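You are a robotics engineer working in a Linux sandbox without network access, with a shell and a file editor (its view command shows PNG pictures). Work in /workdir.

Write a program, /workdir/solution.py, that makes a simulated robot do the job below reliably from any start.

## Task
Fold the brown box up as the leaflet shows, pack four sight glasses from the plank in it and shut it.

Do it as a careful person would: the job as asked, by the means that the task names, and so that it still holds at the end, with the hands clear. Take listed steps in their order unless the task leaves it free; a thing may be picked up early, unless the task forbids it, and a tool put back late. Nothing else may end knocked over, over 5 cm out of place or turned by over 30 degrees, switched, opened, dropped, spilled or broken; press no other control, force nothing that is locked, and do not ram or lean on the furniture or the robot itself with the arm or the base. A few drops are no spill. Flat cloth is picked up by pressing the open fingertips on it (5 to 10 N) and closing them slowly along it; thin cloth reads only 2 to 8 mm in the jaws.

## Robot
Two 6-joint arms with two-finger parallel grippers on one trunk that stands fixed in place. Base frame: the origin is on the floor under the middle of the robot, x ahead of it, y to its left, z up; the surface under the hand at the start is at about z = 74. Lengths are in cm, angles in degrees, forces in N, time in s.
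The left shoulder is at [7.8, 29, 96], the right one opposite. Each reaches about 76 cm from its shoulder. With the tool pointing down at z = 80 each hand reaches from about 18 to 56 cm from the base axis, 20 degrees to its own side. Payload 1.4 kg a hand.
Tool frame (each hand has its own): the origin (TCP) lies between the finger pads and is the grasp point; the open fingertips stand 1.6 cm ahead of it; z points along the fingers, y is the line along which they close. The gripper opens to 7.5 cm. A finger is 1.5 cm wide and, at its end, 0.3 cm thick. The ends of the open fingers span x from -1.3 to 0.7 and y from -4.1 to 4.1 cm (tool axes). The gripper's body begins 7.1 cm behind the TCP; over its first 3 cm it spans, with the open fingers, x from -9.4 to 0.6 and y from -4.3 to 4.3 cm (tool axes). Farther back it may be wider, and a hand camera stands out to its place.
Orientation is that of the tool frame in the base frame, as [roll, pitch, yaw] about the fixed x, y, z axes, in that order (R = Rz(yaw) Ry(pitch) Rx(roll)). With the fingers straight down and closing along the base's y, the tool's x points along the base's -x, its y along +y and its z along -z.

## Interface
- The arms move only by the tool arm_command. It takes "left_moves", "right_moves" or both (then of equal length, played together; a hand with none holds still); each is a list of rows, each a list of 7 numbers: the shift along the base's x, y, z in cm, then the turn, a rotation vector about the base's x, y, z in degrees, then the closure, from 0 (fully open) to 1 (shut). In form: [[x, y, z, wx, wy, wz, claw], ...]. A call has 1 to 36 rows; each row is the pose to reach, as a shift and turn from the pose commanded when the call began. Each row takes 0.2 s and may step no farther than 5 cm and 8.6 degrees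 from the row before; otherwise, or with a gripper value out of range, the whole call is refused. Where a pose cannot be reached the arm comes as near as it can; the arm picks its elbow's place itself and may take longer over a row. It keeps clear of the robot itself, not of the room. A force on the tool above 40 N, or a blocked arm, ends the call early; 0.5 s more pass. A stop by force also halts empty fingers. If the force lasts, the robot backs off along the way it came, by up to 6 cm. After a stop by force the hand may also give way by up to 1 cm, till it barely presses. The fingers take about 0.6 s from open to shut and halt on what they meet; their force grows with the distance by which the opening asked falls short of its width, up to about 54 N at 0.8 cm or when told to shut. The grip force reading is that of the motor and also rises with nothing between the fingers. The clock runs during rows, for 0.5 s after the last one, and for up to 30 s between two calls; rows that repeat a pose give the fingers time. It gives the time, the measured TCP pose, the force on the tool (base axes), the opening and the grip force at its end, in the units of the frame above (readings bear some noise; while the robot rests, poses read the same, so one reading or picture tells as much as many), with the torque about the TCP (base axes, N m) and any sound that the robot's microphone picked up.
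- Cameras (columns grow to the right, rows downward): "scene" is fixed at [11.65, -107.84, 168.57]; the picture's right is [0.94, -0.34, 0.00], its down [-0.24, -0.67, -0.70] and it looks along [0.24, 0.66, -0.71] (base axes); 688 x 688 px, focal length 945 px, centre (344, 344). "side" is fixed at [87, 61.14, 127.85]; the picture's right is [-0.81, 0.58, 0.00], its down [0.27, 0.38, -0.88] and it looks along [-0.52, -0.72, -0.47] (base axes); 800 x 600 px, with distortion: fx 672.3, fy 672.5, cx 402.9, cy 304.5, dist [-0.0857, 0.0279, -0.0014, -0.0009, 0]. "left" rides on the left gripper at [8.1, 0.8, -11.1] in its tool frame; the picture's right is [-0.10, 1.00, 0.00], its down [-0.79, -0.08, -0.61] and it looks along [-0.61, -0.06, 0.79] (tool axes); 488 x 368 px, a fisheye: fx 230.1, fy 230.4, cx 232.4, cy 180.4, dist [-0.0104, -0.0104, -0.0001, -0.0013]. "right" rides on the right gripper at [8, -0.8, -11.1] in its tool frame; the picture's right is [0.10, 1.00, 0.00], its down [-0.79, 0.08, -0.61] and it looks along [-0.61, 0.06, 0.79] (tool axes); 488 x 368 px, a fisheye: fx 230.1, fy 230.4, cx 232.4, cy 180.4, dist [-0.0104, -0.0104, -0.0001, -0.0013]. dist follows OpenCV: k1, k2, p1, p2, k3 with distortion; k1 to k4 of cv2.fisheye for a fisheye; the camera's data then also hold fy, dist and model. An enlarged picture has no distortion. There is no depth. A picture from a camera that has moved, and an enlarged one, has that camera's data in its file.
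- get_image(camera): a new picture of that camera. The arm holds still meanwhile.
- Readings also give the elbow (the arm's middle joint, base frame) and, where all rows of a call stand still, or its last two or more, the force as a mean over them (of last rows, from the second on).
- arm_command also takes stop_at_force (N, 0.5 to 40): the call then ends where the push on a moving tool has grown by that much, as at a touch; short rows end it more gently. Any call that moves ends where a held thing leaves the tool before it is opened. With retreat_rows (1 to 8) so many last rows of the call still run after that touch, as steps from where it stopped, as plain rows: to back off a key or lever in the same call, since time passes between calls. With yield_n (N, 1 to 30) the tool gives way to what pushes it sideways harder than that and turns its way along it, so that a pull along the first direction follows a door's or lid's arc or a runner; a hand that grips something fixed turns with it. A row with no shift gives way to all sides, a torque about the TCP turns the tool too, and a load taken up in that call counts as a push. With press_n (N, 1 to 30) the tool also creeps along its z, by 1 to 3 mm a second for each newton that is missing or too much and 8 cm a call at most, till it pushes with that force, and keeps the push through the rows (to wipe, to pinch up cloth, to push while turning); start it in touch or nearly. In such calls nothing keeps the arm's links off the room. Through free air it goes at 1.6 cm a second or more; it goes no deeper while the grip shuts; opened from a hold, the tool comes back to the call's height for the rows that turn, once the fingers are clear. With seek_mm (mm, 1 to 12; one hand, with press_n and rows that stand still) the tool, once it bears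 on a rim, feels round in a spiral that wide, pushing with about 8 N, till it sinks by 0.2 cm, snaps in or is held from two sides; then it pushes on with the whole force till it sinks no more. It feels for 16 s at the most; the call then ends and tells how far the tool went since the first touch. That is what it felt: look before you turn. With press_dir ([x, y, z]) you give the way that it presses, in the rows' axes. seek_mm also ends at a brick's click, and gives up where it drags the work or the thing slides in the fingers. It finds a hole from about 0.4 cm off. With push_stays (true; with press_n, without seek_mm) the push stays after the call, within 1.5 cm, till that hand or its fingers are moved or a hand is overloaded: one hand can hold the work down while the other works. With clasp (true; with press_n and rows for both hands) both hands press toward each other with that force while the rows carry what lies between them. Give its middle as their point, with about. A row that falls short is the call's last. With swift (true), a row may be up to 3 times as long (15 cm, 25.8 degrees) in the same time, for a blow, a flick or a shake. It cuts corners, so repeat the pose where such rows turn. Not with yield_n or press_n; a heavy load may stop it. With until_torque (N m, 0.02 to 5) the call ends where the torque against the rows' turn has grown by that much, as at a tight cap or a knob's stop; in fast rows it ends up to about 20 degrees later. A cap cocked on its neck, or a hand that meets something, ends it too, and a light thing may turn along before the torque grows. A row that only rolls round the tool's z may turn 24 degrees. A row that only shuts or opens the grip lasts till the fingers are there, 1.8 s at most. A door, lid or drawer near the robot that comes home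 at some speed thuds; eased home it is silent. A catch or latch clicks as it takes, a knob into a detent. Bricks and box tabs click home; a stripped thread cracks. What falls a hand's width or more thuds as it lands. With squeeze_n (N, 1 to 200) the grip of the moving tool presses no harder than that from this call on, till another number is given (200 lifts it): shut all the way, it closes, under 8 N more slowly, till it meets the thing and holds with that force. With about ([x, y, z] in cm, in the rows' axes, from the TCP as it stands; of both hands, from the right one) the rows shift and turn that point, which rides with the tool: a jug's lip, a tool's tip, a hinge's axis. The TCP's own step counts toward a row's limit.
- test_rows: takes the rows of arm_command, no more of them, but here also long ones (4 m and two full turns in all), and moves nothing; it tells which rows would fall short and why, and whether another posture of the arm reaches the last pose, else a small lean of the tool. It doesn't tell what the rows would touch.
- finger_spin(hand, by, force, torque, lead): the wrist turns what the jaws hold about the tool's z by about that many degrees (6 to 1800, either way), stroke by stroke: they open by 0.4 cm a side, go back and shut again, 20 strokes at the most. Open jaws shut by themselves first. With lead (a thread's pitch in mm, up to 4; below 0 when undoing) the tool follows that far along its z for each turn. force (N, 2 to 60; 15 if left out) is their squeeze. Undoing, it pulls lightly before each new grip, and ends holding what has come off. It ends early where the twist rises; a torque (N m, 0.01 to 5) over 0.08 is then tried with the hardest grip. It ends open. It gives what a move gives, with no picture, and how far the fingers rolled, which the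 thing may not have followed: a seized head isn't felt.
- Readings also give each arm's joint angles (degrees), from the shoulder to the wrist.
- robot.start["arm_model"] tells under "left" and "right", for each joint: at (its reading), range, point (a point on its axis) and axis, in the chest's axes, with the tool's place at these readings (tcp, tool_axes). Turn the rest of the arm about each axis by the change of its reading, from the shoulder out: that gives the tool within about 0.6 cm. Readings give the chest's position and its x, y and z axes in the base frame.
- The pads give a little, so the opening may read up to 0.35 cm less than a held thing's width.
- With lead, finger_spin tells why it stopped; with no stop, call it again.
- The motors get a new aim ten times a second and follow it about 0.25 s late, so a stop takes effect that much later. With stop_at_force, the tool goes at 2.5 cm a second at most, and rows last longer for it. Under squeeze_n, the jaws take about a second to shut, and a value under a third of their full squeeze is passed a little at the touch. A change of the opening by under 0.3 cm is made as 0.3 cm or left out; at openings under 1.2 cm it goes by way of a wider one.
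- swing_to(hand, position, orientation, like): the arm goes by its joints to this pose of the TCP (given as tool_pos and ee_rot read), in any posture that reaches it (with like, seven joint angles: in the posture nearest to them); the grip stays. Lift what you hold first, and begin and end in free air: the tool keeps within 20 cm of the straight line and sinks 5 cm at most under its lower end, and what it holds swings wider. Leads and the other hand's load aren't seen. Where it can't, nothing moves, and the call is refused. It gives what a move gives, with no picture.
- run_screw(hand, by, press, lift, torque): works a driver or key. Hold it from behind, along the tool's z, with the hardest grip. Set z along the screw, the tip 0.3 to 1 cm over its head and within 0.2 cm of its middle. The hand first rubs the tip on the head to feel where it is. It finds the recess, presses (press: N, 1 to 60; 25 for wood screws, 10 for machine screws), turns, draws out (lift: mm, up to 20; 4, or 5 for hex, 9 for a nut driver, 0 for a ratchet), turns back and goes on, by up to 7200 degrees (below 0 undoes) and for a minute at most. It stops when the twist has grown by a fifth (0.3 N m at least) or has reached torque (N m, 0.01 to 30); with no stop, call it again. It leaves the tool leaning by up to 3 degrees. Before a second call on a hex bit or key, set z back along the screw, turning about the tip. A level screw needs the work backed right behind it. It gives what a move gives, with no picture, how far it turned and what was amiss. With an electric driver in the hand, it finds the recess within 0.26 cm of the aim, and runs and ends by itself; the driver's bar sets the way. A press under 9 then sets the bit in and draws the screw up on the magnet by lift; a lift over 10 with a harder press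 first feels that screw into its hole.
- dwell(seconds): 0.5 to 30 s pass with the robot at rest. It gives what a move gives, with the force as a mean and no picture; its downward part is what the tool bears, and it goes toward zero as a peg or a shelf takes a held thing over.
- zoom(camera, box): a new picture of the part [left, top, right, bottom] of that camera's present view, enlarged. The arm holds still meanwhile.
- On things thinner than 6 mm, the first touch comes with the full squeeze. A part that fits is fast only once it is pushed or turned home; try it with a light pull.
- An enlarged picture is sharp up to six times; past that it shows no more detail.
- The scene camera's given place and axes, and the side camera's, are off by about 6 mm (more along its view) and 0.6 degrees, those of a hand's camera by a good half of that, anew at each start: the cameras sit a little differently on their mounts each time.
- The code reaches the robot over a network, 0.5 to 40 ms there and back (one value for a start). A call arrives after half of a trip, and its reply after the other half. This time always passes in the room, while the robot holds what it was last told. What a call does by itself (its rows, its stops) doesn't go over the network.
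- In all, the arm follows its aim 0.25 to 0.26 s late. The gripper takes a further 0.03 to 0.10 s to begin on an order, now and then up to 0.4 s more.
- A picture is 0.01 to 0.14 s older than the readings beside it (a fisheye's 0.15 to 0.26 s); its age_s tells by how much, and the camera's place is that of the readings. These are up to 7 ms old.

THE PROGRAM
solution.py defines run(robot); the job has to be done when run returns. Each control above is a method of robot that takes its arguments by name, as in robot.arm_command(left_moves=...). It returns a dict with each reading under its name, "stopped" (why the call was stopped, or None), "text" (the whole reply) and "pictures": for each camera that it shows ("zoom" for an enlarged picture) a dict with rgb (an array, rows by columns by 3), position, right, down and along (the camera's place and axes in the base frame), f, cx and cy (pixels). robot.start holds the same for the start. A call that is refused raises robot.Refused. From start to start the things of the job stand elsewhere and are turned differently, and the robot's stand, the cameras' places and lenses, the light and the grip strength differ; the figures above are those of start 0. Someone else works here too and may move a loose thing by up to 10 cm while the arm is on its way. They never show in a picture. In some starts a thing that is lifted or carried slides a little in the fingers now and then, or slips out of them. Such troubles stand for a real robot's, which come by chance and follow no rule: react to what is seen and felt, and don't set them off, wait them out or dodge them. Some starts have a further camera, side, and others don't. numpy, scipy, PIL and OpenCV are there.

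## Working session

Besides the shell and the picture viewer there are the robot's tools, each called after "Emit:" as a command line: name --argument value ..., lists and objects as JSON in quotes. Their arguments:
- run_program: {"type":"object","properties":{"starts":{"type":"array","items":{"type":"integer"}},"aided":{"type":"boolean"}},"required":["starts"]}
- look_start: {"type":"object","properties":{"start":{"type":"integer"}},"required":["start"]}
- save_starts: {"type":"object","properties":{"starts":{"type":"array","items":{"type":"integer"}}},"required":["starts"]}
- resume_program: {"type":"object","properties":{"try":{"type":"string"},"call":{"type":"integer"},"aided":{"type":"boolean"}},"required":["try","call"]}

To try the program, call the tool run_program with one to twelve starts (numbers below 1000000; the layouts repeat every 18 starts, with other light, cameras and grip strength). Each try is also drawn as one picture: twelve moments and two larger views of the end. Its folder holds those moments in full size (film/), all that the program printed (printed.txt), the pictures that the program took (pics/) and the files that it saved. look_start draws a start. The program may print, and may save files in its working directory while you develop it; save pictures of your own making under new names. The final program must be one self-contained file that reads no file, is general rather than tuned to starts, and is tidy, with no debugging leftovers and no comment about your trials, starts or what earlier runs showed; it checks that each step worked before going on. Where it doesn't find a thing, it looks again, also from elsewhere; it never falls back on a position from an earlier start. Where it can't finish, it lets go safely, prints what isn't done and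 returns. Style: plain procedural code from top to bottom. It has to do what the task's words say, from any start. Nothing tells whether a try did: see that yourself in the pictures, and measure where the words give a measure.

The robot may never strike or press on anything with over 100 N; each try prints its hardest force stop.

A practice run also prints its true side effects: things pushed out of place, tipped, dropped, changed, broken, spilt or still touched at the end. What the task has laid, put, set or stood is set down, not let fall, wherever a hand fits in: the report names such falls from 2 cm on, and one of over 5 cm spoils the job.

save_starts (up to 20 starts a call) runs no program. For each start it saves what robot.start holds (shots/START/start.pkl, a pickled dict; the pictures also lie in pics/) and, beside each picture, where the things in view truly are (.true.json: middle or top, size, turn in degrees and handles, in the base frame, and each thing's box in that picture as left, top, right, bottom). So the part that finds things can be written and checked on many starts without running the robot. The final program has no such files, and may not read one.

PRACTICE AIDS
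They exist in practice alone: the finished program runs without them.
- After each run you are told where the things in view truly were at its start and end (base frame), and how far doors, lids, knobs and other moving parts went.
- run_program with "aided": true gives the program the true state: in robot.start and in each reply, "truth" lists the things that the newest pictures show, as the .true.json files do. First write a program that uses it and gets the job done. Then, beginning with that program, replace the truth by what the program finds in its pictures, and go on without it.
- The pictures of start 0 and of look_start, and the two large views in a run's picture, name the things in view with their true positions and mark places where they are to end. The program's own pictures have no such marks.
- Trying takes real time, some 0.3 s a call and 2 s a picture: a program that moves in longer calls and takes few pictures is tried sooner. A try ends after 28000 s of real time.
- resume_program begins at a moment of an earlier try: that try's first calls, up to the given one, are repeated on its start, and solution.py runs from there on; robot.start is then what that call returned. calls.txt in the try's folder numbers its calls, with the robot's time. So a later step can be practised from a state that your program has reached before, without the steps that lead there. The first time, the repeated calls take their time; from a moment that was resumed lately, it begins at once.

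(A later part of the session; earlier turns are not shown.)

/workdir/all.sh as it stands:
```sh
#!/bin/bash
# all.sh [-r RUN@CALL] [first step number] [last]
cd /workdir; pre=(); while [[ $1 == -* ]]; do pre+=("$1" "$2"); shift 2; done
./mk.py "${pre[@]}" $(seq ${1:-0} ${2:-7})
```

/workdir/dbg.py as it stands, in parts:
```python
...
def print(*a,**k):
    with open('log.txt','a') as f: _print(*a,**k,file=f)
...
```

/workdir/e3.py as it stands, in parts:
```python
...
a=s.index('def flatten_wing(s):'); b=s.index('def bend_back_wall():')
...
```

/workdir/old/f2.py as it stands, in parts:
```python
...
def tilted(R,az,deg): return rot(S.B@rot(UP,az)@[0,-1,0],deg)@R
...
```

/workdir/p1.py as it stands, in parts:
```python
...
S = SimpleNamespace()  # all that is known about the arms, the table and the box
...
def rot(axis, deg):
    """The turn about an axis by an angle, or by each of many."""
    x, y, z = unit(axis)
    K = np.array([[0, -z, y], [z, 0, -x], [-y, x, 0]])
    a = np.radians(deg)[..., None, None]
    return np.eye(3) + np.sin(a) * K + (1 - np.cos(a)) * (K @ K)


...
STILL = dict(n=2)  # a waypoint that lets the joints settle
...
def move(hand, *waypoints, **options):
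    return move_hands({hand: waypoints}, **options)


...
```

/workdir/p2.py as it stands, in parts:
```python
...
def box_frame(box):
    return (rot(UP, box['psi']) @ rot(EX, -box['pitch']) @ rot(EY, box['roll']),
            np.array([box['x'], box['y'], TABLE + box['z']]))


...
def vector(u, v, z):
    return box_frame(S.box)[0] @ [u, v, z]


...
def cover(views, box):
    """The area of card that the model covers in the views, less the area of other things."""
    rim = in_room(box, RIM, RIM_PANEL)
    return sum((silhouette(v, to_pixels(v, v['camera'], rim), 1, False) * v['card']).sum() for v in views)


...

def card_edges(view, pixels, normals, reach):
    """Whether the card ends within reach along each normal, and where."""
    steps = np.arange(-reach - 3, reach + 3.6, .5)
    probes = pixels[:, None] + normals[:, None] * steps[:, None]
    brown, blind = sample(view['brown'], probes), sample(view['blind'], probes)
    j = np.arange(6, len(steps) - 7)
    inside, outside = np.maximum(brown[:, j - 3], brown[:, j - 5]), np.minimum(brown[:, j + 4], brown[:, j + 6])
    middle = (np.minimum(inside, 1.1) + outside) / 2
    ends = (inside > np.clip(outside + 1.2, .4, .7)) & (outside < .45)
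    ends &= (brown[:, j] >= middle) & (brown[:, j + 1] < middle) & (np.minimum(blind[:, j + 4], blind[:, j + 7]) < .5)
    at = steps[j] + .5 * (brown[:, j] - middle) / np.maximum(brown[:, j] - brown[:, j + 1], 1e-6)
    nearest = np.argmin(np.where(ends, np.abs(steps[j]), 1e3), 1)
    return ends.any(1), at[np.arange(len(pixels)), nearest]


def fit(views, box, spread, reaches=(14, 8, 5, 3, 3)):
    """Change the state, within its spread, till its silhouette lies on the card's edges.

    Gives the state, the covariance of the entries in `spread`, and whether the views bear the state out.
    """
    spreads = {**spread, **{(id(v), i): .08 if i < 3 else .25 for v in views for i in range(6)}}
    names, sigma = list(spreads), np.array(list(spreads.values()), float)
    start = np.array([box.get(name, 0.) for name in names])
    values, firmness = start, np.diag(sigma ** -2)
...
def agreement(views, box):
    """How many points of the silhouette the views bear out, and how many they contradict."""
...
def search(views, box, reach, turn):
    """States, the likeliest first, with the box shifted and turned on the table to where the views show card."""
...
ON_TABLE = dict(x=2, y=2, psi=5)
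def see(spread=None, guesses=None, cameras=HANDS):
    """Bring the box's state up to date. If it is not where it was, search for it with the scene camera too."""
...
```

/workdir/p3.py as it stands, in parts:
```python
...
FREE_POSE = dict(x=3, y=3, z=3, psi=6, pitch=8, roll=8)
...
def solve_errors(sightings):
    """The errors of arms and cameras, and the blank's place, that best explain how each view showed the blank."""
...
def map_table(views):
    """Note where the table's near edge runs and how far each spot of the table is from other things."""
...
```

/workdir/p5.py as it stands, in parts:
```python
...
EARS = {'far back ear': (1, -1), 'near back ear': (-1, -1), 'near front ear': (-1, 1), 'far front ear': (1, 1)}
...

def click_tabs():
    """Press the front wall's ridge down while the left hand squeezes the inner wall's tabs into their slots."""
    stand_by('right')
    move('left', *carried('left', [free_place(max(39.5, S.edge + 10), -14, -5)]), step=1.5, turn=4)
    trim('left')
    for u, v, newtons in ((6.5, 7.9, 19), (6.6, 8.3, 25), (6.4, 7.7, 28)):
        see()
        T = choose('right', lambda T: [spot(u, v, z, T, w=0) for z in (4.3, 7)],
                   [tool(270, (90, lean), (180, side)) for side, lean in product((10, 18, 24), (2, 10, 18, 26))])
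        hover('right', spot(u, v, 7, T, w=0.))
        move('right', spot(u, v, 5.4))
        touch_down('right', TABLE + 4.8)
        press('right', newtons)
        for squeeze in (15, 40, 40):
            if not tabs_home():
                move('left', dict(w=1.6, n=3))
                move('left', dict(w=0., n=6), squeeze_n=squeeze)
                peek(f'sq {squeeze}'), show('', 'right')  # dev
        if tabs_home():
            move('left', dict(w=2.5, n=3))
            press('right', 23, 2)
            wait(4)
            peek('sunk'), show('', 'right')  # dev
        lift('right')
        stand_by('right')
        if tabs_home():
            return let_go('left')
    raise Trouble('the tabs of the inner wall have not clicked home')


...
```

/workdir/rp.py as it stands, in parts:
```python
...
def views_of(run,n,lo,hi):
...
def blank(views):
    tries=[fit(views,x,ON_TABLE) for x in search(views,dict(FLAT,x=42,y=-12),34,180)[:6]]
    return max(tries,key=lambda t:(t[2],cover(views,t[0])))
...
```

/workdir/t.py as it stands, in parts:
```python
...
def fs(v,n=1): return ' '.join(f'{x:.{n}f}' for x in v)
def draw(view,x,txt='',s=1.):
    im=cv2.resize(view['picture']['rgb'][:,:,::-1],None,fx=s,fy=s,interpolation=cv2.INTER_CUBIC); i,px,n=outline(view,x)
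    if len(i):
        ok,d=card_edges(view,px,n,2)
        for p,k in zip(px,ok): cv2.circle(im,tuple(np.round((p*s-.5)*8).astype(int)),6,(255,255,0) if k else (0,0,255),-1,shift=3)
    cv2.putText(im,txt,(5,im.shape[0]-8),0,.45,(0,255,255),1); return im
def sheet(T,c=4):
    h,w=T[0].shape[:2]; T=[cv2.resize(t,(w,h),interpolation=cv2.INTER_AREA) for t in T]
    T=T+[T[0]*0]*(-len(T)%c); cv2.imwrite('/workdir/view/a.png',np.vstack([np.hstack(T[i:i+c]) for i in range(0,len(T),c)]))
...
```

```bash
cd /workdir && cat p1.py; cat runs/106_start105/printed.txt
```

```text
"""Fold the mailer box, pack four sight glasses in it and shut it.

Lengths are in cm, angles in degrees and forces in N. A hand's place is that of the point midway between its
fingertips. The box frame stands on the table under the middle of the base: u runs along the front wall, away from
the robot, v points to the front wall and z up. Directions in the table's plane are azimuths: 0 is +u, 90 is +v.
"""
import re
from contextlib import suppress
from itertools import product
from types import SimpleNamespace

import cv2
import numpy as np
from scipy.optimize import least_squares
from scipy.spatial import cKDTree
from scipy.spatial.distance import cdist
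from scipy.spatial.transform import Rotation

TABLE = 74.0
OPEN = 7.5
EX, EY, UP = np.eye(3)
ZERO = np.zeros(3)
HANDS = ('left', 'right')
OTHER = {'left': 'right', 'right': 'left'}
S = SimpleNamespace()  # all that is known about the arms, the table and the box


class Trouble(Exception):
    """A step has not gone as it should."""


# ---------------------------------------------------------------------------------------------- vectors and turns

def sind(deg):
    return np.sin(np.radians(deg))


def cosd(deg):
    return np.cos(np.radians(deg))


def norm(v):
    return np.linalg.norm(v, axis=-1)


def unit(v):
    return np.asarray(v, float) / norm(v)


def rot(axis, deg):
    """The turn about an axis by an angle, or by each of many."""
    x, y, z = unit(axis)
    K = np.array([[0, -z, y], [z, 0, -x], [-y, x, 0]])
    a = np.radians(deg)[..., None, None]
    return np.eye(3) + np.sin(a) * K + (1 - np.cos(a)) * (K @ K)


def rotvec(R):
    return Rotation.from_matrix(R).as_rotvec(degrees=True)


def from_rotvec(v):
    return Rotation.from_rotvec(v, degrees=True).as_matrix()


def tool(camera, *leans):
    """Fingers down with the camera's side at an azimuth; each (azimuth, angle) then swings the tips that way."""
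    R = rot(UP, camera) @ np.diag([1., -1, -1])
    for toward, deg in leans:
        R = rot((sind(toward), -cosd(toward), 0), deg) @ R
    return R


# ------------------------------------------------------------------------------------------------ model of an arm

BASE = {'left': np.array([6., 30, 96]), 'right': np.array([6., -30, 96])}
MAST = np.array([-7., 0])
UPPER_ARM, FOREARM, ELBOW_KINK = 26.4, np.hypot(24.5, 6), np.degrees(np.arctan2(6, 24.5))
LOWEST = np.array([-140, -88, ELBOW_KINK + 5, -88, -88, -118.])
HIGHEST = np.array([140, 118, 175, 88, 88, 118.])
STIFFNESS = np.array([260, 470, 330, 16, 18, 13.])  # of the joints, N m per radian
FRICTION = np.array([0, 0, 0, .6, .55, .6])  # how far it keeps the joints behind their motors
FLIP = np.diag([-1., 1, -1])
CAPSULES = [  # link (hand, wrist, forearm, upper arm), both ends, radius, the share of the opening that it moves by
    (0, (-.2, 0, -.4), (-1.2, 0, -6.6), .5, .5),
    (0, (-.2, 0, -.4), (-1.2, 0, -6.6), .5, -.5),
    (0, (-.5, 0, -7.6), (-9.5, 0, -7.6), 1.2, 0),
    (0, (1, 3.9, -10.3), (-9.5, 4.2, -8.9), .6, 0),
    (0, (1, -3.9, -10.3), (-9.5, -4.2, -8.9), .6, 0),
    (0, (-4.4, 0, -11.6), (-4.4, 0, -18.2), 2.9, 0),
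    (0, (-2, 0, -12.8), (9, 0, -13.6), 1.2, 0),
    (1, (0, 0, 0), (.5, 0, -7.9), 3.3, 0),
    (1, (2.6, 0, -5), (7.2, 0, -7.1), 3.3, 0),
    (2, (-24.5, 0, .5), (.5, 0, 0), 4.1, 0),
    (3, (0, 0, 0), (0, 0, -26), 4.5, 0)]
BALL_AT = np.vstack([np.linspace(c[1], c[2], 8) for c in CAPSULES])
BALL_LINK, BALL_RADIUS, BALL_SHARE = (np.repeat([c[i] for c in CAPSULES], 8) for i in (0, 3, 4))


def links(hand, q):
    """For joint angles: the fingertips' place, the tool's axes, the joints' places and axes, the links' axes."""
    q = np.asarray(q, float)
    plane = rot(UP, q[..., 0])
    upper = plane @ rot(EY, q[..., 1])
    fore = plane @ rot(EY, q[..., 1] + q[..., 2] - 90)
    wrist = plane @ rot(EY, q[..., 1] + q[..., 2] + q[..., 3] - 180)
    R = wrist @ rot(EX, q[..., 4]) @ rot(UP, q[..., 5]) @ FLIP
    shoulder = BASE[hand] + 2 * plane[..., 0]
    elbow = shoulder + UPPER_ARM * upper[..., 2]
    bend = elbow + fore @ [24.5, 0, 6]
    centre = bend - 7.4 * wrist[..., 2]
    places = np.stack([shoulder - 2 * plane[..., 0], shoulder, elbow, bend, centre, centre], -2)
    axes = np.stack([plane[..., 2], plane[..., 1], plane[..., 1], plane[..., 1], wrist[..., 0], -R[..., 2]], -2)
    return centre + R @ [4.4, 0, 18.23], R, places, axes, (wrist, fore, upper)


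def solve(hand, p, R, least_bend=12):
    """Joint angles for a pose. Beyond reach the elbow's angle falls under the straight arm's."""
    d = p - R @ [4.4, 0, 18.23] - BASE[hand]
    q1 = np.degrees(np.arctan2(d[..., 1], d[..., 0]))
    M = rot(UP, -q1) @ R @ FLIP
    pitch = np.degrees(np.arctan2(M[..., 0, 2], M[..., 2, 2]))
    q5 = -np.degrees(np.arcsin(np.clip(M[..., 1, 2], -1, 1)))
    q6 = np.degrees(np.arctan2(M[..., 1, 0], M[..., 1, 1]))
    r, z = norm(d[..., :2]) - 2 + 7.4 * sind(pitch), d[..., 2] + 7.4 * cosd(pitch)
    c = (r * r + z * z - UPPER_ARM ** 2 - FOREARM ** 2) / (2 * UPPER_ARM * FOREARM)
    bend = np.degrees(np.arccos(np.clip(c, -1, 1)) - np.arccosh(np.maximum(c, 1)))
    b = np.maximum(bend, least_bend)
    q2 = np.degrees(np.arctan2(r, z) - np.arctan2(FOREARM * sind(b), UPPER_ARM + FOREARM * cosd(b)))
    return np.stack([q1, q2, bend + ELBOW_KINK, pitch - q2 - b - ELBOW_KINK + 180, q5, q6], -1)


def motors_for(hand, p, R):
    """The motors' angles that truly bring the hand to a pose."""
    return solve(hand, p - S.error[hand][6:9], R) - S.error[hand][:6]


def pose_at(hand, q):
    """Where the hand truly is with the motors at these angles."""
    p, R = links(hand, q + S.error[hand][:6])[:2]
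    return p + S.error[hand][6:9], R


def balls(hand, q, w, truly=True):
    """Centres of the balls that fill the arm: as it truly stands, or as the robot believes."""
    error = S.error[hand] * truly
    p, R, places, _, (wrist, fore, upper) = links(hand, q + error[:6])
    frames = np.stack([R, wrist, fore, upper], -3)[..., BALL_LINK, :, :]
    origins = np.stack([p, places[..., 3, :], places[..., 3, :], places[..., 2, :]], -2)[..., BALL_LINK, :]
    return origins + np.einsum('...ij,...j->...i', frames, BALL_AT + w * BALL_SHARE[:, None] * EY) + error[6:9]


def shelf_gap(points):
    """How far points are from the shelf that carries the arms."""
    return norm(np.maximum(np.abs(points - [4.1, 0, 82.3]) - [12.2, 43, 2.6], 0))


def reach_room(hand, q):
    """How far a posture is from the joints' stops, from the straight arm and from the robot's body."""
    stops = np.minimum(q - LOWEST, HIGHEST - q).min(-1)
    stretch = (q[..., 2] - ELBOW_KINK - 12 + min(0, S.error[hand][2])) / 3
    b = balls(hand, q, 0, False)
    shelf_or_column = np.minimum(shelf_gap(b), norm(b[..., :2] - BASE[hand][:2]) - 4) - BALL_RADIUS
    mast = norm(b[..., :2] - MAST) - 4 - BALL_RADIUS
    return np.min([stops, stretch, shelf_or_column[..., BALL_LINK < 2].min(-1), mast.min(-1)], 0)


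def arm_gap(hand, q, w):
    """The gap to the other arm."""
    other, gaps = OTHER[hand], []
    for truly in (True, False):
        mine = balls(hand, q, w, truly)
        d = cdist(mine.reshape(-1, 3), balls(other, S.motors[other], opening(other), truly)) - BALL_RADIUS
        gaps.append((d.min(1).reshape(mine.shape[:-1]) - BALL_RADIUS).min(-1))
    return np.minimum(*gaps)


# ------------------------------------------------------------------------------------------------------- readings

def read_pose(hand, reading):
    R = Rotation.from_euler('xyz', reading[hand + '_ee_rot'], degrees=True).as_matrix()
    return np.array(reading[hand + '_tool_pos']) + 1.6 * R[:, 2], R


def pose(hand):
    return pose_at(hand, solve(hand, *read_pose(hand, S.reading), 0))


def here(hand):
    """Where the point of the tool that is being steered has got to."""
    p, R = pose(hand)
    return p + R @ S.aim[hand]['at']


def force(hand):
    return np.array(S.reading[hand + '_contact_force'])


def load_centre(hand):
    """Where the table bears the hand, from between its fingertips."""
    moment = 100 * np.array(S.reading[hand + '_moment']) + np.cross(-1.6 * pose(hand)[1][:, 2], force(hand))
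    return np.cross(UP, moment) / max(5, force(hand)[2])


def opening(hand):
    return S.reading[hand + '_opening']


def grip(hand):
    return S.reading[hand + '_finger_force']


# --------------------------------------------------------------------------------------------------------- motion
# An aim is a dict: the point `at` of the tool is to be at p, with the tool's axes R and the opening w, while the
# force F acts on it. `bias` is what the joints are given on top to overcome their friction. A waypoint holds the
# entries that change, and may ask for at least n rows.

STILL = dict(n=2)  # a waypoint that lets the joints settle


def take_over(hand, w):
    """Go on from where the hand is, as the robot does after a stop."""
    S.sent[hand] = read_pose(hand, S.reading)
    S.motors[hand] = solve(hand, *S.sent[hand], 0)
    S.lead[hand] = S.motors[hand], np.zeros(6)
    at = S.aim[hand]['at'] if hand in S.aim else ZERO
    p, R = pose(hand)
    S.aim[hand] = dict(p=p + R @ at, R=R, w=w, F=ZERO, at=at, bias=np.zeros(6))


def steer_by(hand, at):
    aim = S.aim[hand]
    S.aim[hand] = dict(aim, p=aim['p'] + aim['R'] @ (at - aim['at']), at=at)


def command_for(hand, aim):
    """The motors' angles for an aim, allowing for the joints' give under its force."""
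    q = motors_for(hand, aim['p'] - aim['R'] @ aim['at'], aim['R'])
    q[2] = max(q[2], ELBOW_KINK + 12 - S.error[hand][2])
    places, axes = links(hand, q)[2:4]
    torque = np.sum(axes * np.cross((aim['p'] - places) / 100, aim['F']), 1)
    return q - np.degrees(torque / STIFFNESS) + aim['bias']


def overcome_friction(hand, q):
    """Lead each joint by what its friction takes, in the way that it last moved."""
    before, lead = S.lead[hand]
    S.lead[hand] = q, np.clip(lead + 4 * (q - before), -FRICTION, FRICTION)
    return np.clip(q + S.lead[hand][1], LOWEST + .3, HIGHEST - .3)


def strides(a, b, step, turn):
    """How many rows it takes from one pose to another."""
    return int(np.ceil(max(norm(b[0] - a[0]) / step, norm(rotvec(b[1] @ a[1].T)) / turn, 1e-3)))


def aims_through(hand, waypoints, step, turn):
    aims, a = [], S.aim[hand]
    for waypoint in waypoints:
        b = {key: waypoint.get(key, a[key]) for key in a}
        n = max(waypoint.get('n', 1), strides(*(links(hand, command_for(hand, x)) for x in (a, b)), step, turn))
        for t in np.arange(1, n + 1) / n:
            aim = {key: a[key] + t * (b[key] - a[key]) for key in a}
            aims.append(dict(aim, R=from_rotvec(t * rotvec(b['R'] @ a['R'].T)) @ a['R']))
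        a = b
    return aims


def move_hands(waypoints, step=3.5, turn=7.5, restarts=5, **options):
    """Take one hand or both through waypoints. Tells whether they got through without a stop by force."""
    aims = {hand: aims_through(hand, ways, step, turn) for hand, ways in waypoints.items()}
    rows, last = [], {hand: S.motors[hand] for hand in aims}
    for i in range(max(map(len, aims.values()))):
        aim = {hand: aims[hand][min(i, len(aims[hand]) - 1)] for hand in aims}
        q = {hand: overcome_friction(hand, command_for(hand, aim[hand])) for hand in aims}
        n = max(strides(links(hand, last[hand]), links(hand, q[hand]), 4.5, 8.45) for hand in aims)
        n += n > 1
        rows += [{hand: (aim[hand], last[hand] + (q[hand] - last[hand]) * k / n) for hand in aims}
                 for k in range(1, n + 1)]
        last = q
    while rows:
        batch, moves = rows[:36], {}
        for hand in aims:
            (p0, R0), (p, R) = S.sent[hand], links(hand, [row[hand][1] for row in batch])[:2]
            claw = [np.clip(1 - row[hand][0]['w'] / OPEN, 0, 1) for row in batch]
            shift = p - p0 - 1.6 * (R[..., 2] - R0[:, 2])
            moves[hand + '_moves'] = np.c_[shift, rotvec(R @ R0.T), claw].tolist()
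        S.reading = S.robot.arm_command(**moves, **options)
        S.heard += str(S.reading.get('heard', ''))
        for hand in aims:
            S.aim[hand], S.motors[hand] = batch[-1][hand]
            S.sent[hand] = links(hand, S.motors[hand])[:2]
        short = [str(text) for key, text in S.reading.items() if 'out of reach' in key]
        why = S.reading['stopped'] or ' '.join(short)
        if why:
            for hand in HANDS if 'limit' in why else aims:
                take_over(hand, S.aim[hand]['w'])
            if not restarts or any(float(cm) > 3 for cm in re.findall(r'short by ([\d.]+) cm', why)):
                raise Trouble('an arm could not get where it was sent')
            if S.reading['stopped'] and 'left the tool' not in why:
                return False
            rest = rows[int(re.search(r'row (\d+)', why)[1]) - (not short):]
            waypoints = {hand: [row[hand][0] for row in rest] for hand in aims}
            return not rest or move_hands(waypoints, 4.4, 8.4, restarts - 1, **options)
        rows = rows[36:]
    return True


def move(hand, *waypoints, **options):
    return move_hands({hand: waypoints}, **options)


def wait(seconds):
    S.reading = S.robot.dwell(seconds=seconds)
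    S.heard += str(S.reading.get('heard', ''))


def trim(hand, tries=3):
    """Take out what sag and friction leave between the hand and its aim."""
    for _ in range(tries):
        aim = S.aim[hand]
        if norm(aim['p'] - here(hand)) < .15:
            return
        places, axes = links(hand, S.motors[hand])[2:4]
        effect = np.c_[np.radians(np.cross(axes, aim['p'] - places)), .12 * axes]
        off = np.r_[aim['p'] - here(hand), .12 * rotvec(aim['R'] @ pose(hand)[1].T)]
        change = np.linalg.solve(effect @ effect.T + .001 * np.eye(6), effect @ off)
        bias = aim['bias'] + change / max(1, np.abs(change).max() / 3)
        move(hand, dict(bias=bias / max(1, np.abs(bias).max() / 6)))


def touch_down(hand, height):
    """Sink in small steps till something of about this height bears the hand."""
    before = force(hand)[2]
    for _ in range(14):
        move(hand, dict(p=S.aim[hand]['p'] - .2 * UP))
        z = here(hand)[2]
        if force(hand)[2] - before > (4 if z < height + .3 else 9) and z - S.aim[hand]['p'][2] > .05:
            return
    raise Trouble('the hand found nothing to bear on')


def press(hand, newtons, tries=4):
    """Press down with this force where the hand stands."""
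    move(hand, dict(p=here(hand), F=newtons * UP, n=3))
    for _ in range(tries):
        missing = newtons * UP - force(hand)
        if norm(missing) < 2.5:
            return
        move(hand, dict(p=here(hand), F=S.aim[hand]['F'] + .6 * missing, n=2))


def keep_pressing(hand, newtons):
    """The force to ask for next so that the hand goes on pressing down this hard."""
    return S.aim[hand]['F'] + .7 * (newtons - force(hand)[2]) * UP


def land(hand, p, R, at=ZERO, high=4):
    """Set a point of the open hand down on p."""
    move(hand, dict(p=p + high * UP, R=R, w=OPEN, F=ZERO, at=at), STILL)
    trim(hand, 1)
    move(hand, dict(p=p + .8 * UP), STILL, step=1.5)
    trim(hand, 2)
    touch_down(hand, p[2])


def lift(hand, height=8):
    """Stop pressing and rise till the fingertips are this high over the table."""
    steer_by(hand, ZERO)
    p = S.aim[hand]['p']
    move(hand, dict(F=ZERO), dict(p=p + max(0, TABLE + height - p[2]) * UP, bias=np.zeros(6)))


def let_go(hand, w=4.):
    move(hand, dict(p=here(hand), w=w, F=ZERO, n=3), squeeze_n=200)
    lift(hand)
Trouble: the box is not to be seen as it should be
Trouble: the front wall does not give way
Trouble: the inner wall has not rolled over the ears
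The box is folded, packed and shut.
```

```bash
cd /workdir; ls runs/106_start105/pics | grep png | sort -n | sed 's/.png//' | tr '\n' ' '; head -5 runs/106_start105/calls.txt; grep -n -i "stop\|click" runs/106_start105/calls.txt | cut -c1-200 | head -20
```

```text
000_left 000_right 000_scene 000_side 002_scene 008_right 011_right 015_right 019_right 023_right 027_right 034_left 038_left 042_left 046_left 049_left 053_left 057_scene 062_left 063_right 084_left 085_right 088_left 089_right 125_left 126_right 130_left 131_right 167_left 168_right 171_left 172_right 192_left 193_right 198_left 199_right 233_left 234_right 238_left 239_right 270_left 271_right 275_left 276_right 295_left 296_right 299_left 300_right 333_left 334_right 338_left 339_right 352_left 353_right 359_left 360_right 396_left 397_right 401_left 402_right 425_left 426_right 430_left 431_right 466_left 467_right 473_left 474_right 492_left 493_right 496_left 497_right 526_left 527_right 532_left 533_right 548_left 549_right 555_left 556_right 594_left 595_right 600_left 601_right 632_left 633_right 639_left 640_right 663_left 664_right 682_left 683_right 699_left 700_right 705_left 706_right 742_left 743_right 745_scene 753_left 754_right 759_left 760_right 772_left 773_right 779_left 780_right 803_left 804_right 811_left 812_right 840_left 841_right 846_left 847_right 875_left 876_right 907_left 908_right 921_left 922_right 923_scene 937_left 938_right 939_scene 954_left 955_right 956_scene 977_left 978_right 980_right 1008_left 1009_right 1011_right 1015_left 1016_right 1018_right 1046_left 1047_right 1049_right 1053_left 1054_right 1059_left 1060_right 1074_left 1075_right 1078_left 1079_right 1082_left 1087_left 1100_left 1101_right 1108_left 1109_right 1112_left 1117_left 1130_left 1131_right 1138_left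 1139_right 1142_left 1148_left 1161_left 1162_right 1169_left 1170_right 1173_left 1179_left 1193_left 1194_right 1201_left 1202_right 1209_left 1210_right 1257_left 1258_right 1 1.1 s dwell
2 1.1 s get_image
3 6.1 s arm_command
4 10.7 s arm_command
5 11.8 s dwell
```

View /workdir/runs/106_start105/film.png

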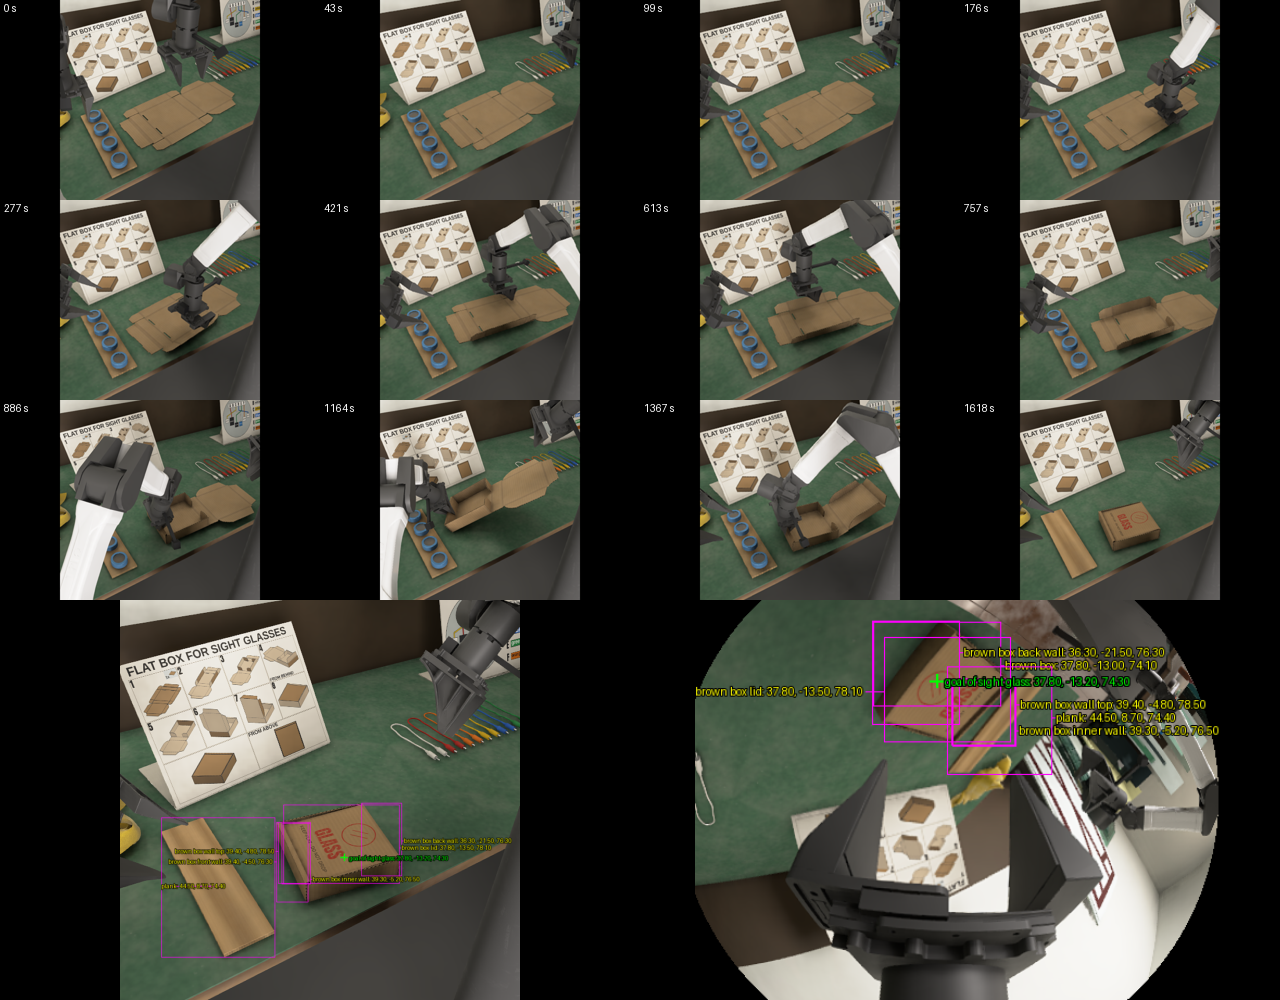

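```bash
cd /workdir && python - <<'E'
import cv2,numpy as np
n='639_left 640_right 663_left 664_right 682_left 683_right 699_left 700_right 705_left 706_right 742_left 743_right 753_left 754_right 759_left 760_right 772_left 773_right 779_left 780_right 803_left 804_right 811_left 812_right'.split()
T=[]
for k in n:
    im=cv2.imread(f'runs/106_start105/pics/{k}.png')[:270,60:430].copy(); cv2.putText(im,k,(3,262),0,.5,(0,255,255),1); T.append(cv2.resize(im,None,fx=.85,fy=.85))
cv2.imwrite('view/a.png',np.vstack([np.hstack(T[i:i+6]) for i in range(0,24,6)]))
E
```

```text
(no output)
```

View /workdir/view/a.png

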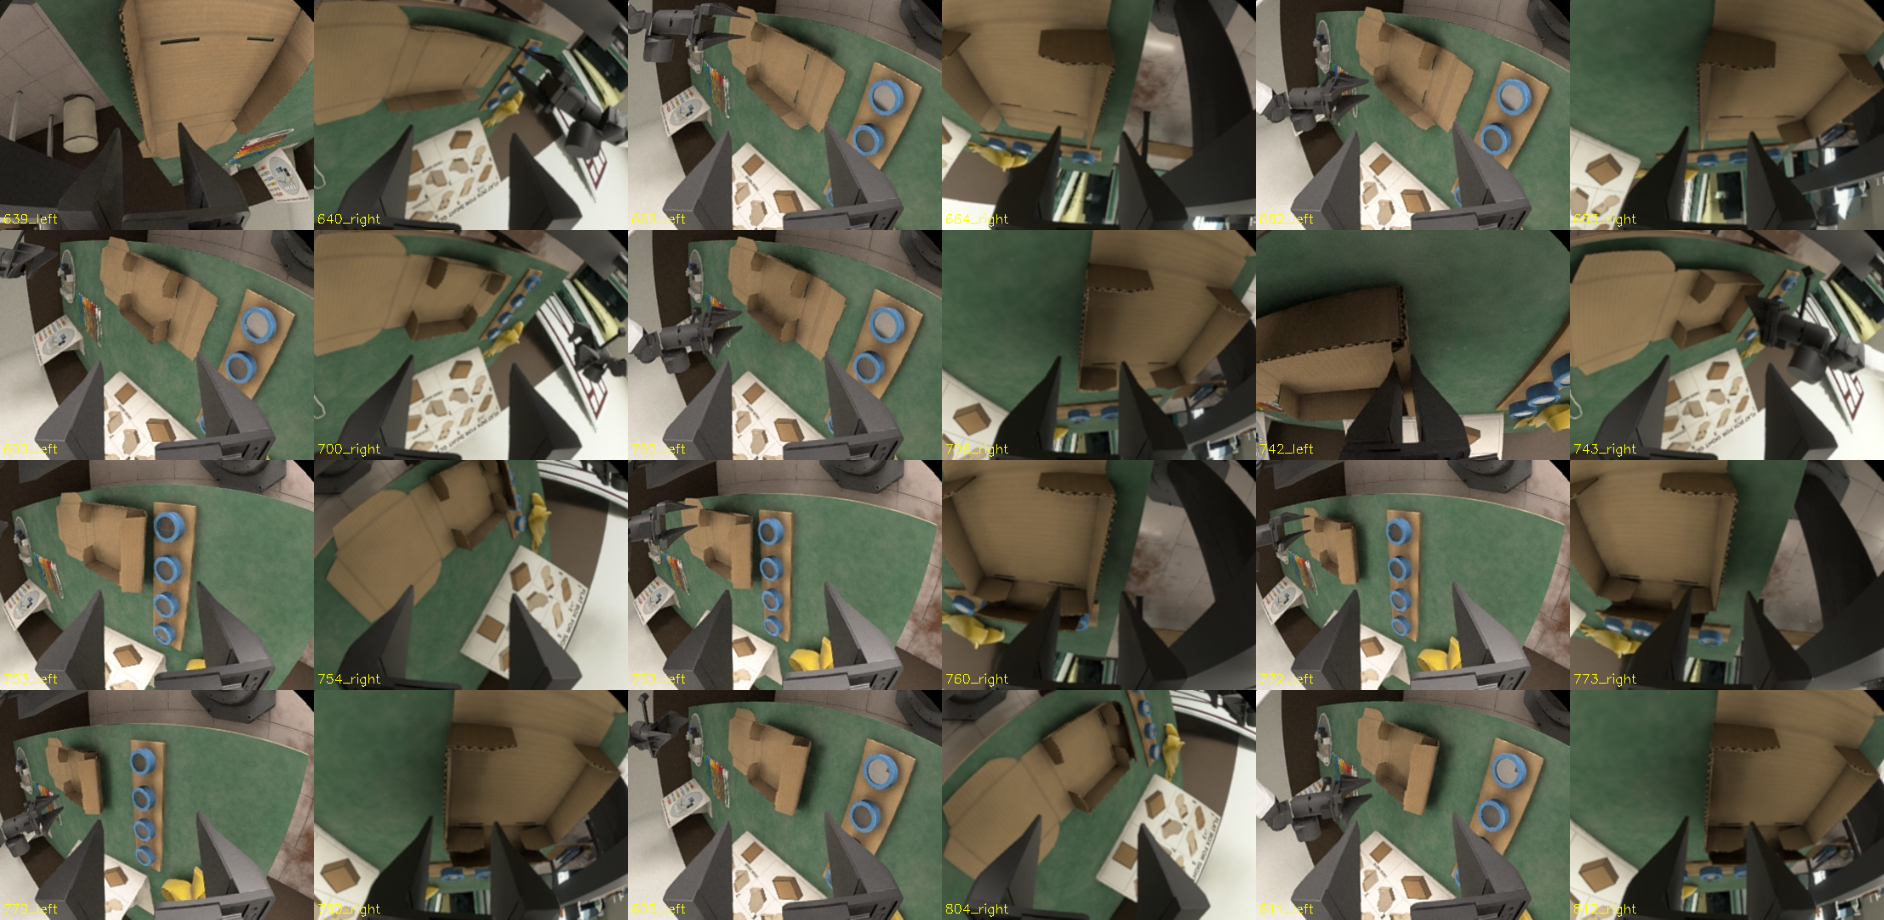

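```bash
cd /workdir && cat > z27.py <<'E'
exec(open('rp.py').read())
V=views_of(106,105,2,57); S.box,_,sure=blank(V[:1])
sg=[s for s in map(sighting,V) if s]
box,S.error,mis=solve_errors(sg); print(len(sg),fs(mis)); S.box=box
V=views_of(106,105,2,57); map_table(V)
g=views_of(106,105,742,745)
b0=dict(box,x=40,y=-14,psi=-5,front=90.,top=75.,inner=105.,far=88.,near=88.,**{n:90. if 'front' in n else 80. for n in EARS})
new=open('p2.py').read(); new=new[new.index('def card_edges'):new.index('def fit(')]
old=new.replace('np.clip(outside + 1.2, .4, .7)','.7')
T=[]
for src in (old,new):
  exec(src)
  for sp in (ON_TABLE,{**ON_TABLE,'z':.5,'pitch':3,'roll':3}):
    tries=[fit(g,x,sp) for x in [b0]+search(g,b0,14,25)[:3]]
    b,_,sure=max(tries,key=lambda t:(t[2],cover(g,t[0])))
    print(sure,fs([b[k] for k in FREE_POSE]),[tuple(map(int,agreement([v],b))) for v in g])
    if src is new: T+=[draw(v,b,'',1.3) for v in g]
sheet(T,3)
E
python z27.py
```

```text
14 0.2 1.9 1.4 1.7 2.3 1.2 2.2 0.9 1.3 1.3 1.9 1.2 1.3 0.3
False 39.1 -17.2 0.0 -1.8 0.0 0.0 [(55, 39), (289, 134), (7, 179)]
True 38.6 -17.1 0.5 -5.6 5.9 -0.1 [(15, 82), (459, 3), (67, 147)]
False 39.1 -17.2 0.0 -1.8 0.0 0.0 [(56, 40), (287, 136), (16, 180)]
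True 38.7 -17.3 0.2 -5.9 6.1 0.2 [(16, 46), (411, 10), (74, 167)]
```

View /workdir/view/a.png

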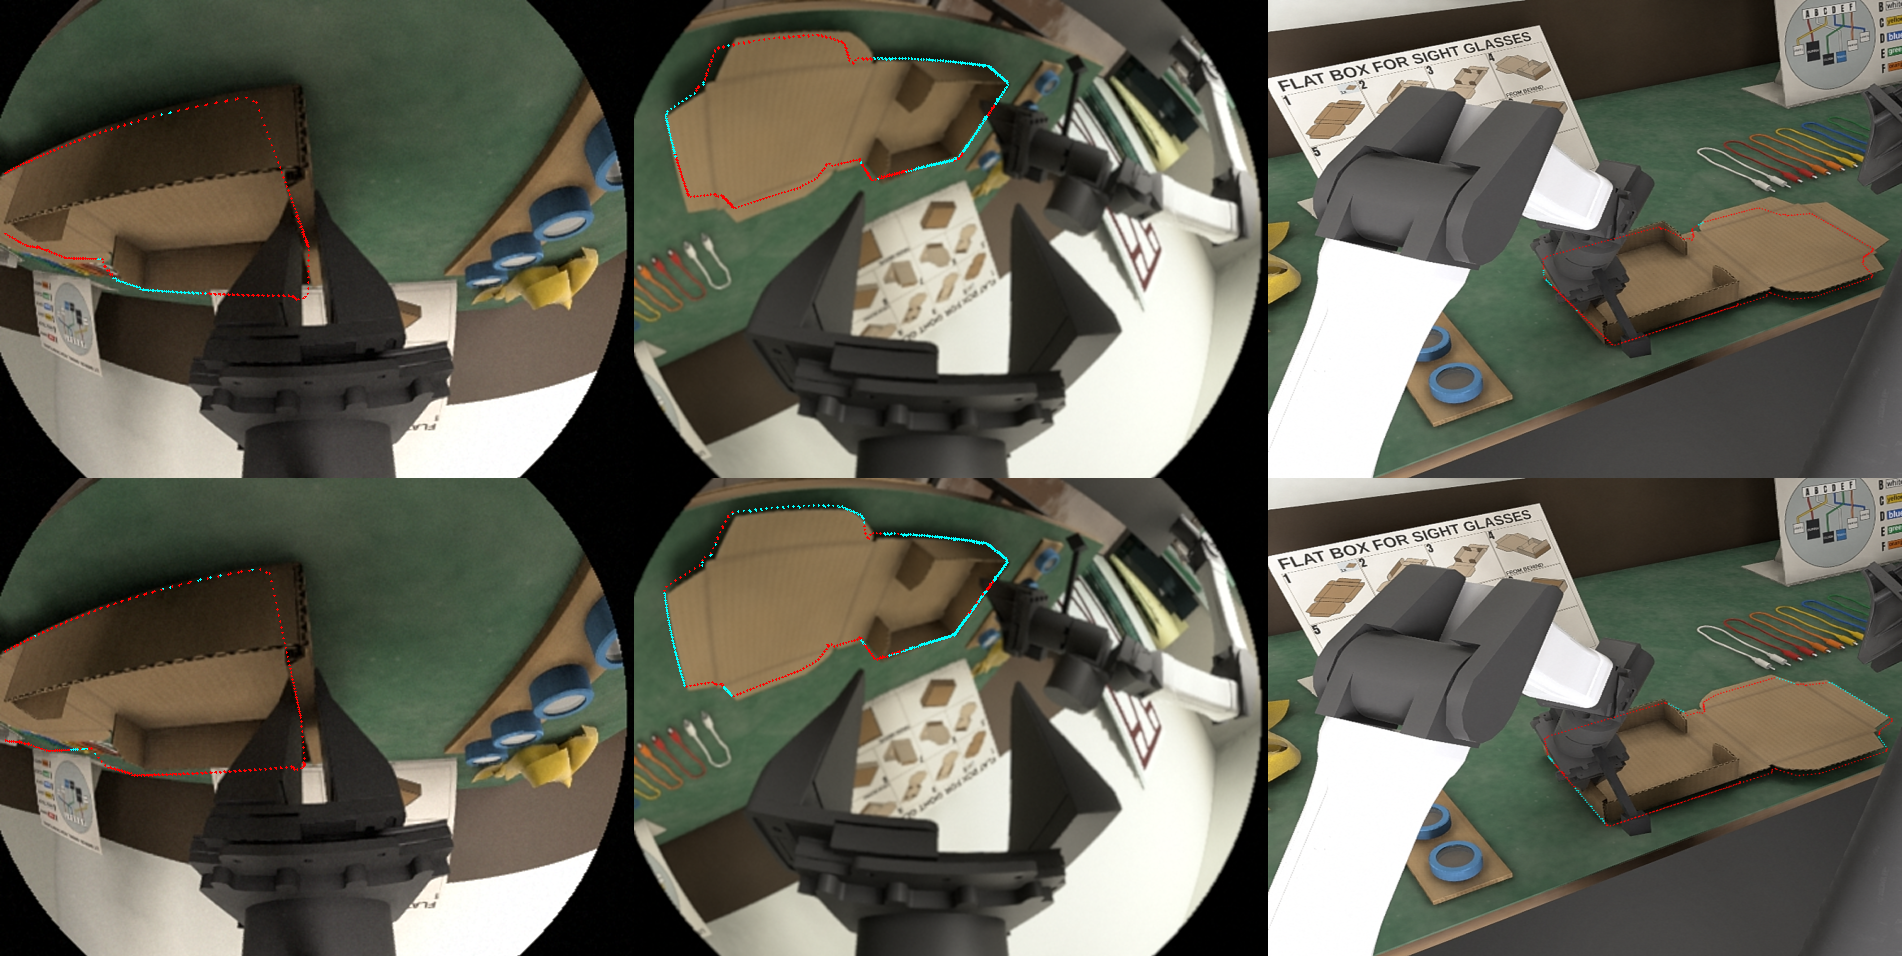

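```bash
cd /workdir && python - <<'E'
s=open('p5.py').read()
a='''def click_tabs():
'''
b='''def see_tray_flat():
    """Look at the tray in the left hand, and turn it back onto the table if it hangs tilted."""
    try:
        see()
    except Trouble:
        see(dict(z=.7, pitch=4))
        move('left', dict(R=rot(vector(1, 0, 0), S.box['pitch']) @ S.aim['left']['R']), STILL)
        S.box.update(z=0., pitch=0.)
        see()


def click_tabs():
'''
assert s.count(a)==1
s=s.replace(a,b)
a="""(6.4, 7.7, 28)):
        see()
"""
assert a in s
s=s.replace(a,"""(6.4, 7.7, 28)):
        see_tray_flat()
""")
open('p5.py','w').write(s)
E
cat > z27.py <<'E'
exec(open('rp.py').read())
V=views_of(106,105,2,57); S.box,_,sure=blank(V[:1])
sg=[s for s in map(sighting,V) if s]
box,S.error,mis=solve_errors(sg); S.box=box
V=views_of(106,105,2,57); map_table(V)
g=views_of(106,105,742,745)
def look(*names): return [v for v in g if v['name'] in names]
for x,y in ((39,-17),(39.5,-16),(38,-17.5)):
    S.box=dict(box,x=x,y=y,psi=-5,front=90.,top=75.,inner=105.,far=88.,near=88.,**{n:90. if 'front' in n else 80. for n in EARS})
    try:
        v=see(dict(z=.7,pitch=4)); print(fs([S.box[k] for k in FREE_POSE]),[tuple(map(int,agreement([w],S.box))) for w in v])
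        B=box_frame(S.box)[0]; print((rot(vector(1,0,0),S.box['pitch'])@B)[:,2])
    except Trouble as e: print(e)
E
python z27.py; cat dd.sh
```

```text
38.7 -17.3 0.2 -5.9 6.1 0.0 [(15, 53), (419, 6), (78, 163)]
[-0.  0.  1.]
38.9 -16.7 0.0 -5.7 5.7 0.0 [(26, 69), (395, 31), (14, 230)]
[-0. -0.  1.]
38.7 -17.3 0.1 -4.5 3.4 0.0 [(71, 14), (345, 97)]
[-0. -0.  1.]
#!/bin/bash
export OMP_NUM_THREADS=1 OPENBLAS_NUM_THREADS=1; cd /workdir; s=$1; shift; n=$#; a="${@:1:$((n/2))}"; b="${@:$((n/2+1))}"
python3 dry.py "$s" $a > /tmp/d1 2>&1 & python3 dry.py "$s" $b > /tmp/d2 2>&1; wait; cat /tmp/d1 /tmp/d2 | cut -c1-330 | awk '/^ /{k=$1 $4; if(s[k]++<1) print; next} {delete s; print}'
```

```bash
cd /workdir && ./all.sh >/dev/null 2>&1; time ./dd.sh "raise_side_walls turn_ears_in make_front" 0 1 2>&1 | tail -12; ./mk.py final && awk 'length>120' solution.py | wc -l; python -m pyflakes solution.py 2>&1 | head; diff solution.py old/final_v16.py; cp solution.py old/final_v17.py
```

```text
  File "<string>", line 1
    raise_side_walls turn_ears_in make_front
                     ^^^^^^^^^^^^
SyntaxError: invalid syntax
Traceback (most recent call last):
  File "/workdir/dry.py", line 50, in <module>
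    try: exec(step)
         ~~~~^^^^^^
  File "<string>", line 1
    raise_side_walls turn_ears_in make_front
                     ^^^^^^^^^^^^
SyntaxError: invalid syntax
0
python3.13: No module named pyflakes
593,594c593,594
<     ends = (inside > np.clip(outside + 1.2, .4, .7)) & (outside < .45)
<     ends &= (brown[:, j] >= middle) & (brown[:, j + 1] < middle) & (np.minimum(blind[:, j + 4], blind[:, j + 7]) < .5)
---
>     ends = (inside > .7) & (outside < .45) & (brown[:, j] >= middle) & (brown[:, j + 1] < middle)
>     ends &= np.minimum(blind[:, j + 4], blind[:, j + 7]) < .5
1211,1217c1211,1212
<         back_ear, front_ear = name + ' back ear', name + ' front ear'
<         if angle > 45:  # a stroke from this high bends the ears outward
<             S.box.update({back_ear: -6., front_ear: -6.})
<             see({name: 15, back_ear: 9, front_ear: 9}, {name: (55, 80)})
<         else:
<             S.box[back_ear] = 2.
<             see({name: 15, back_ear: 5}, {name: (8, 30, 55, 80)})
---
>         S.box[name + ' back ear'] = 2.
>         see({name: 15, name + ' back ear': 5}, {name: (8, 30, 55, 80)})
1348,1358d1342
< def see_tray_flat():
<     """Look at the tray in the left hand, and turn it back onto the table if it hangs tilted."""
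<     try:
<         see()
<     except Trouble:
<         see(dict(z=.7, pitch=4))
<         move('left', dict(R=rot(vector(1, 0, 0), S.box['pitch']) @ S.aim['left']['R']), STILL)
<         S.box.update(z=0., pitch=0.)
<         see()
< 
< 
1365c1349
<         see_tray_flat()
---
>         see()
real	0m1.192s
user	0m1.994s
sys	0m0.254s
```

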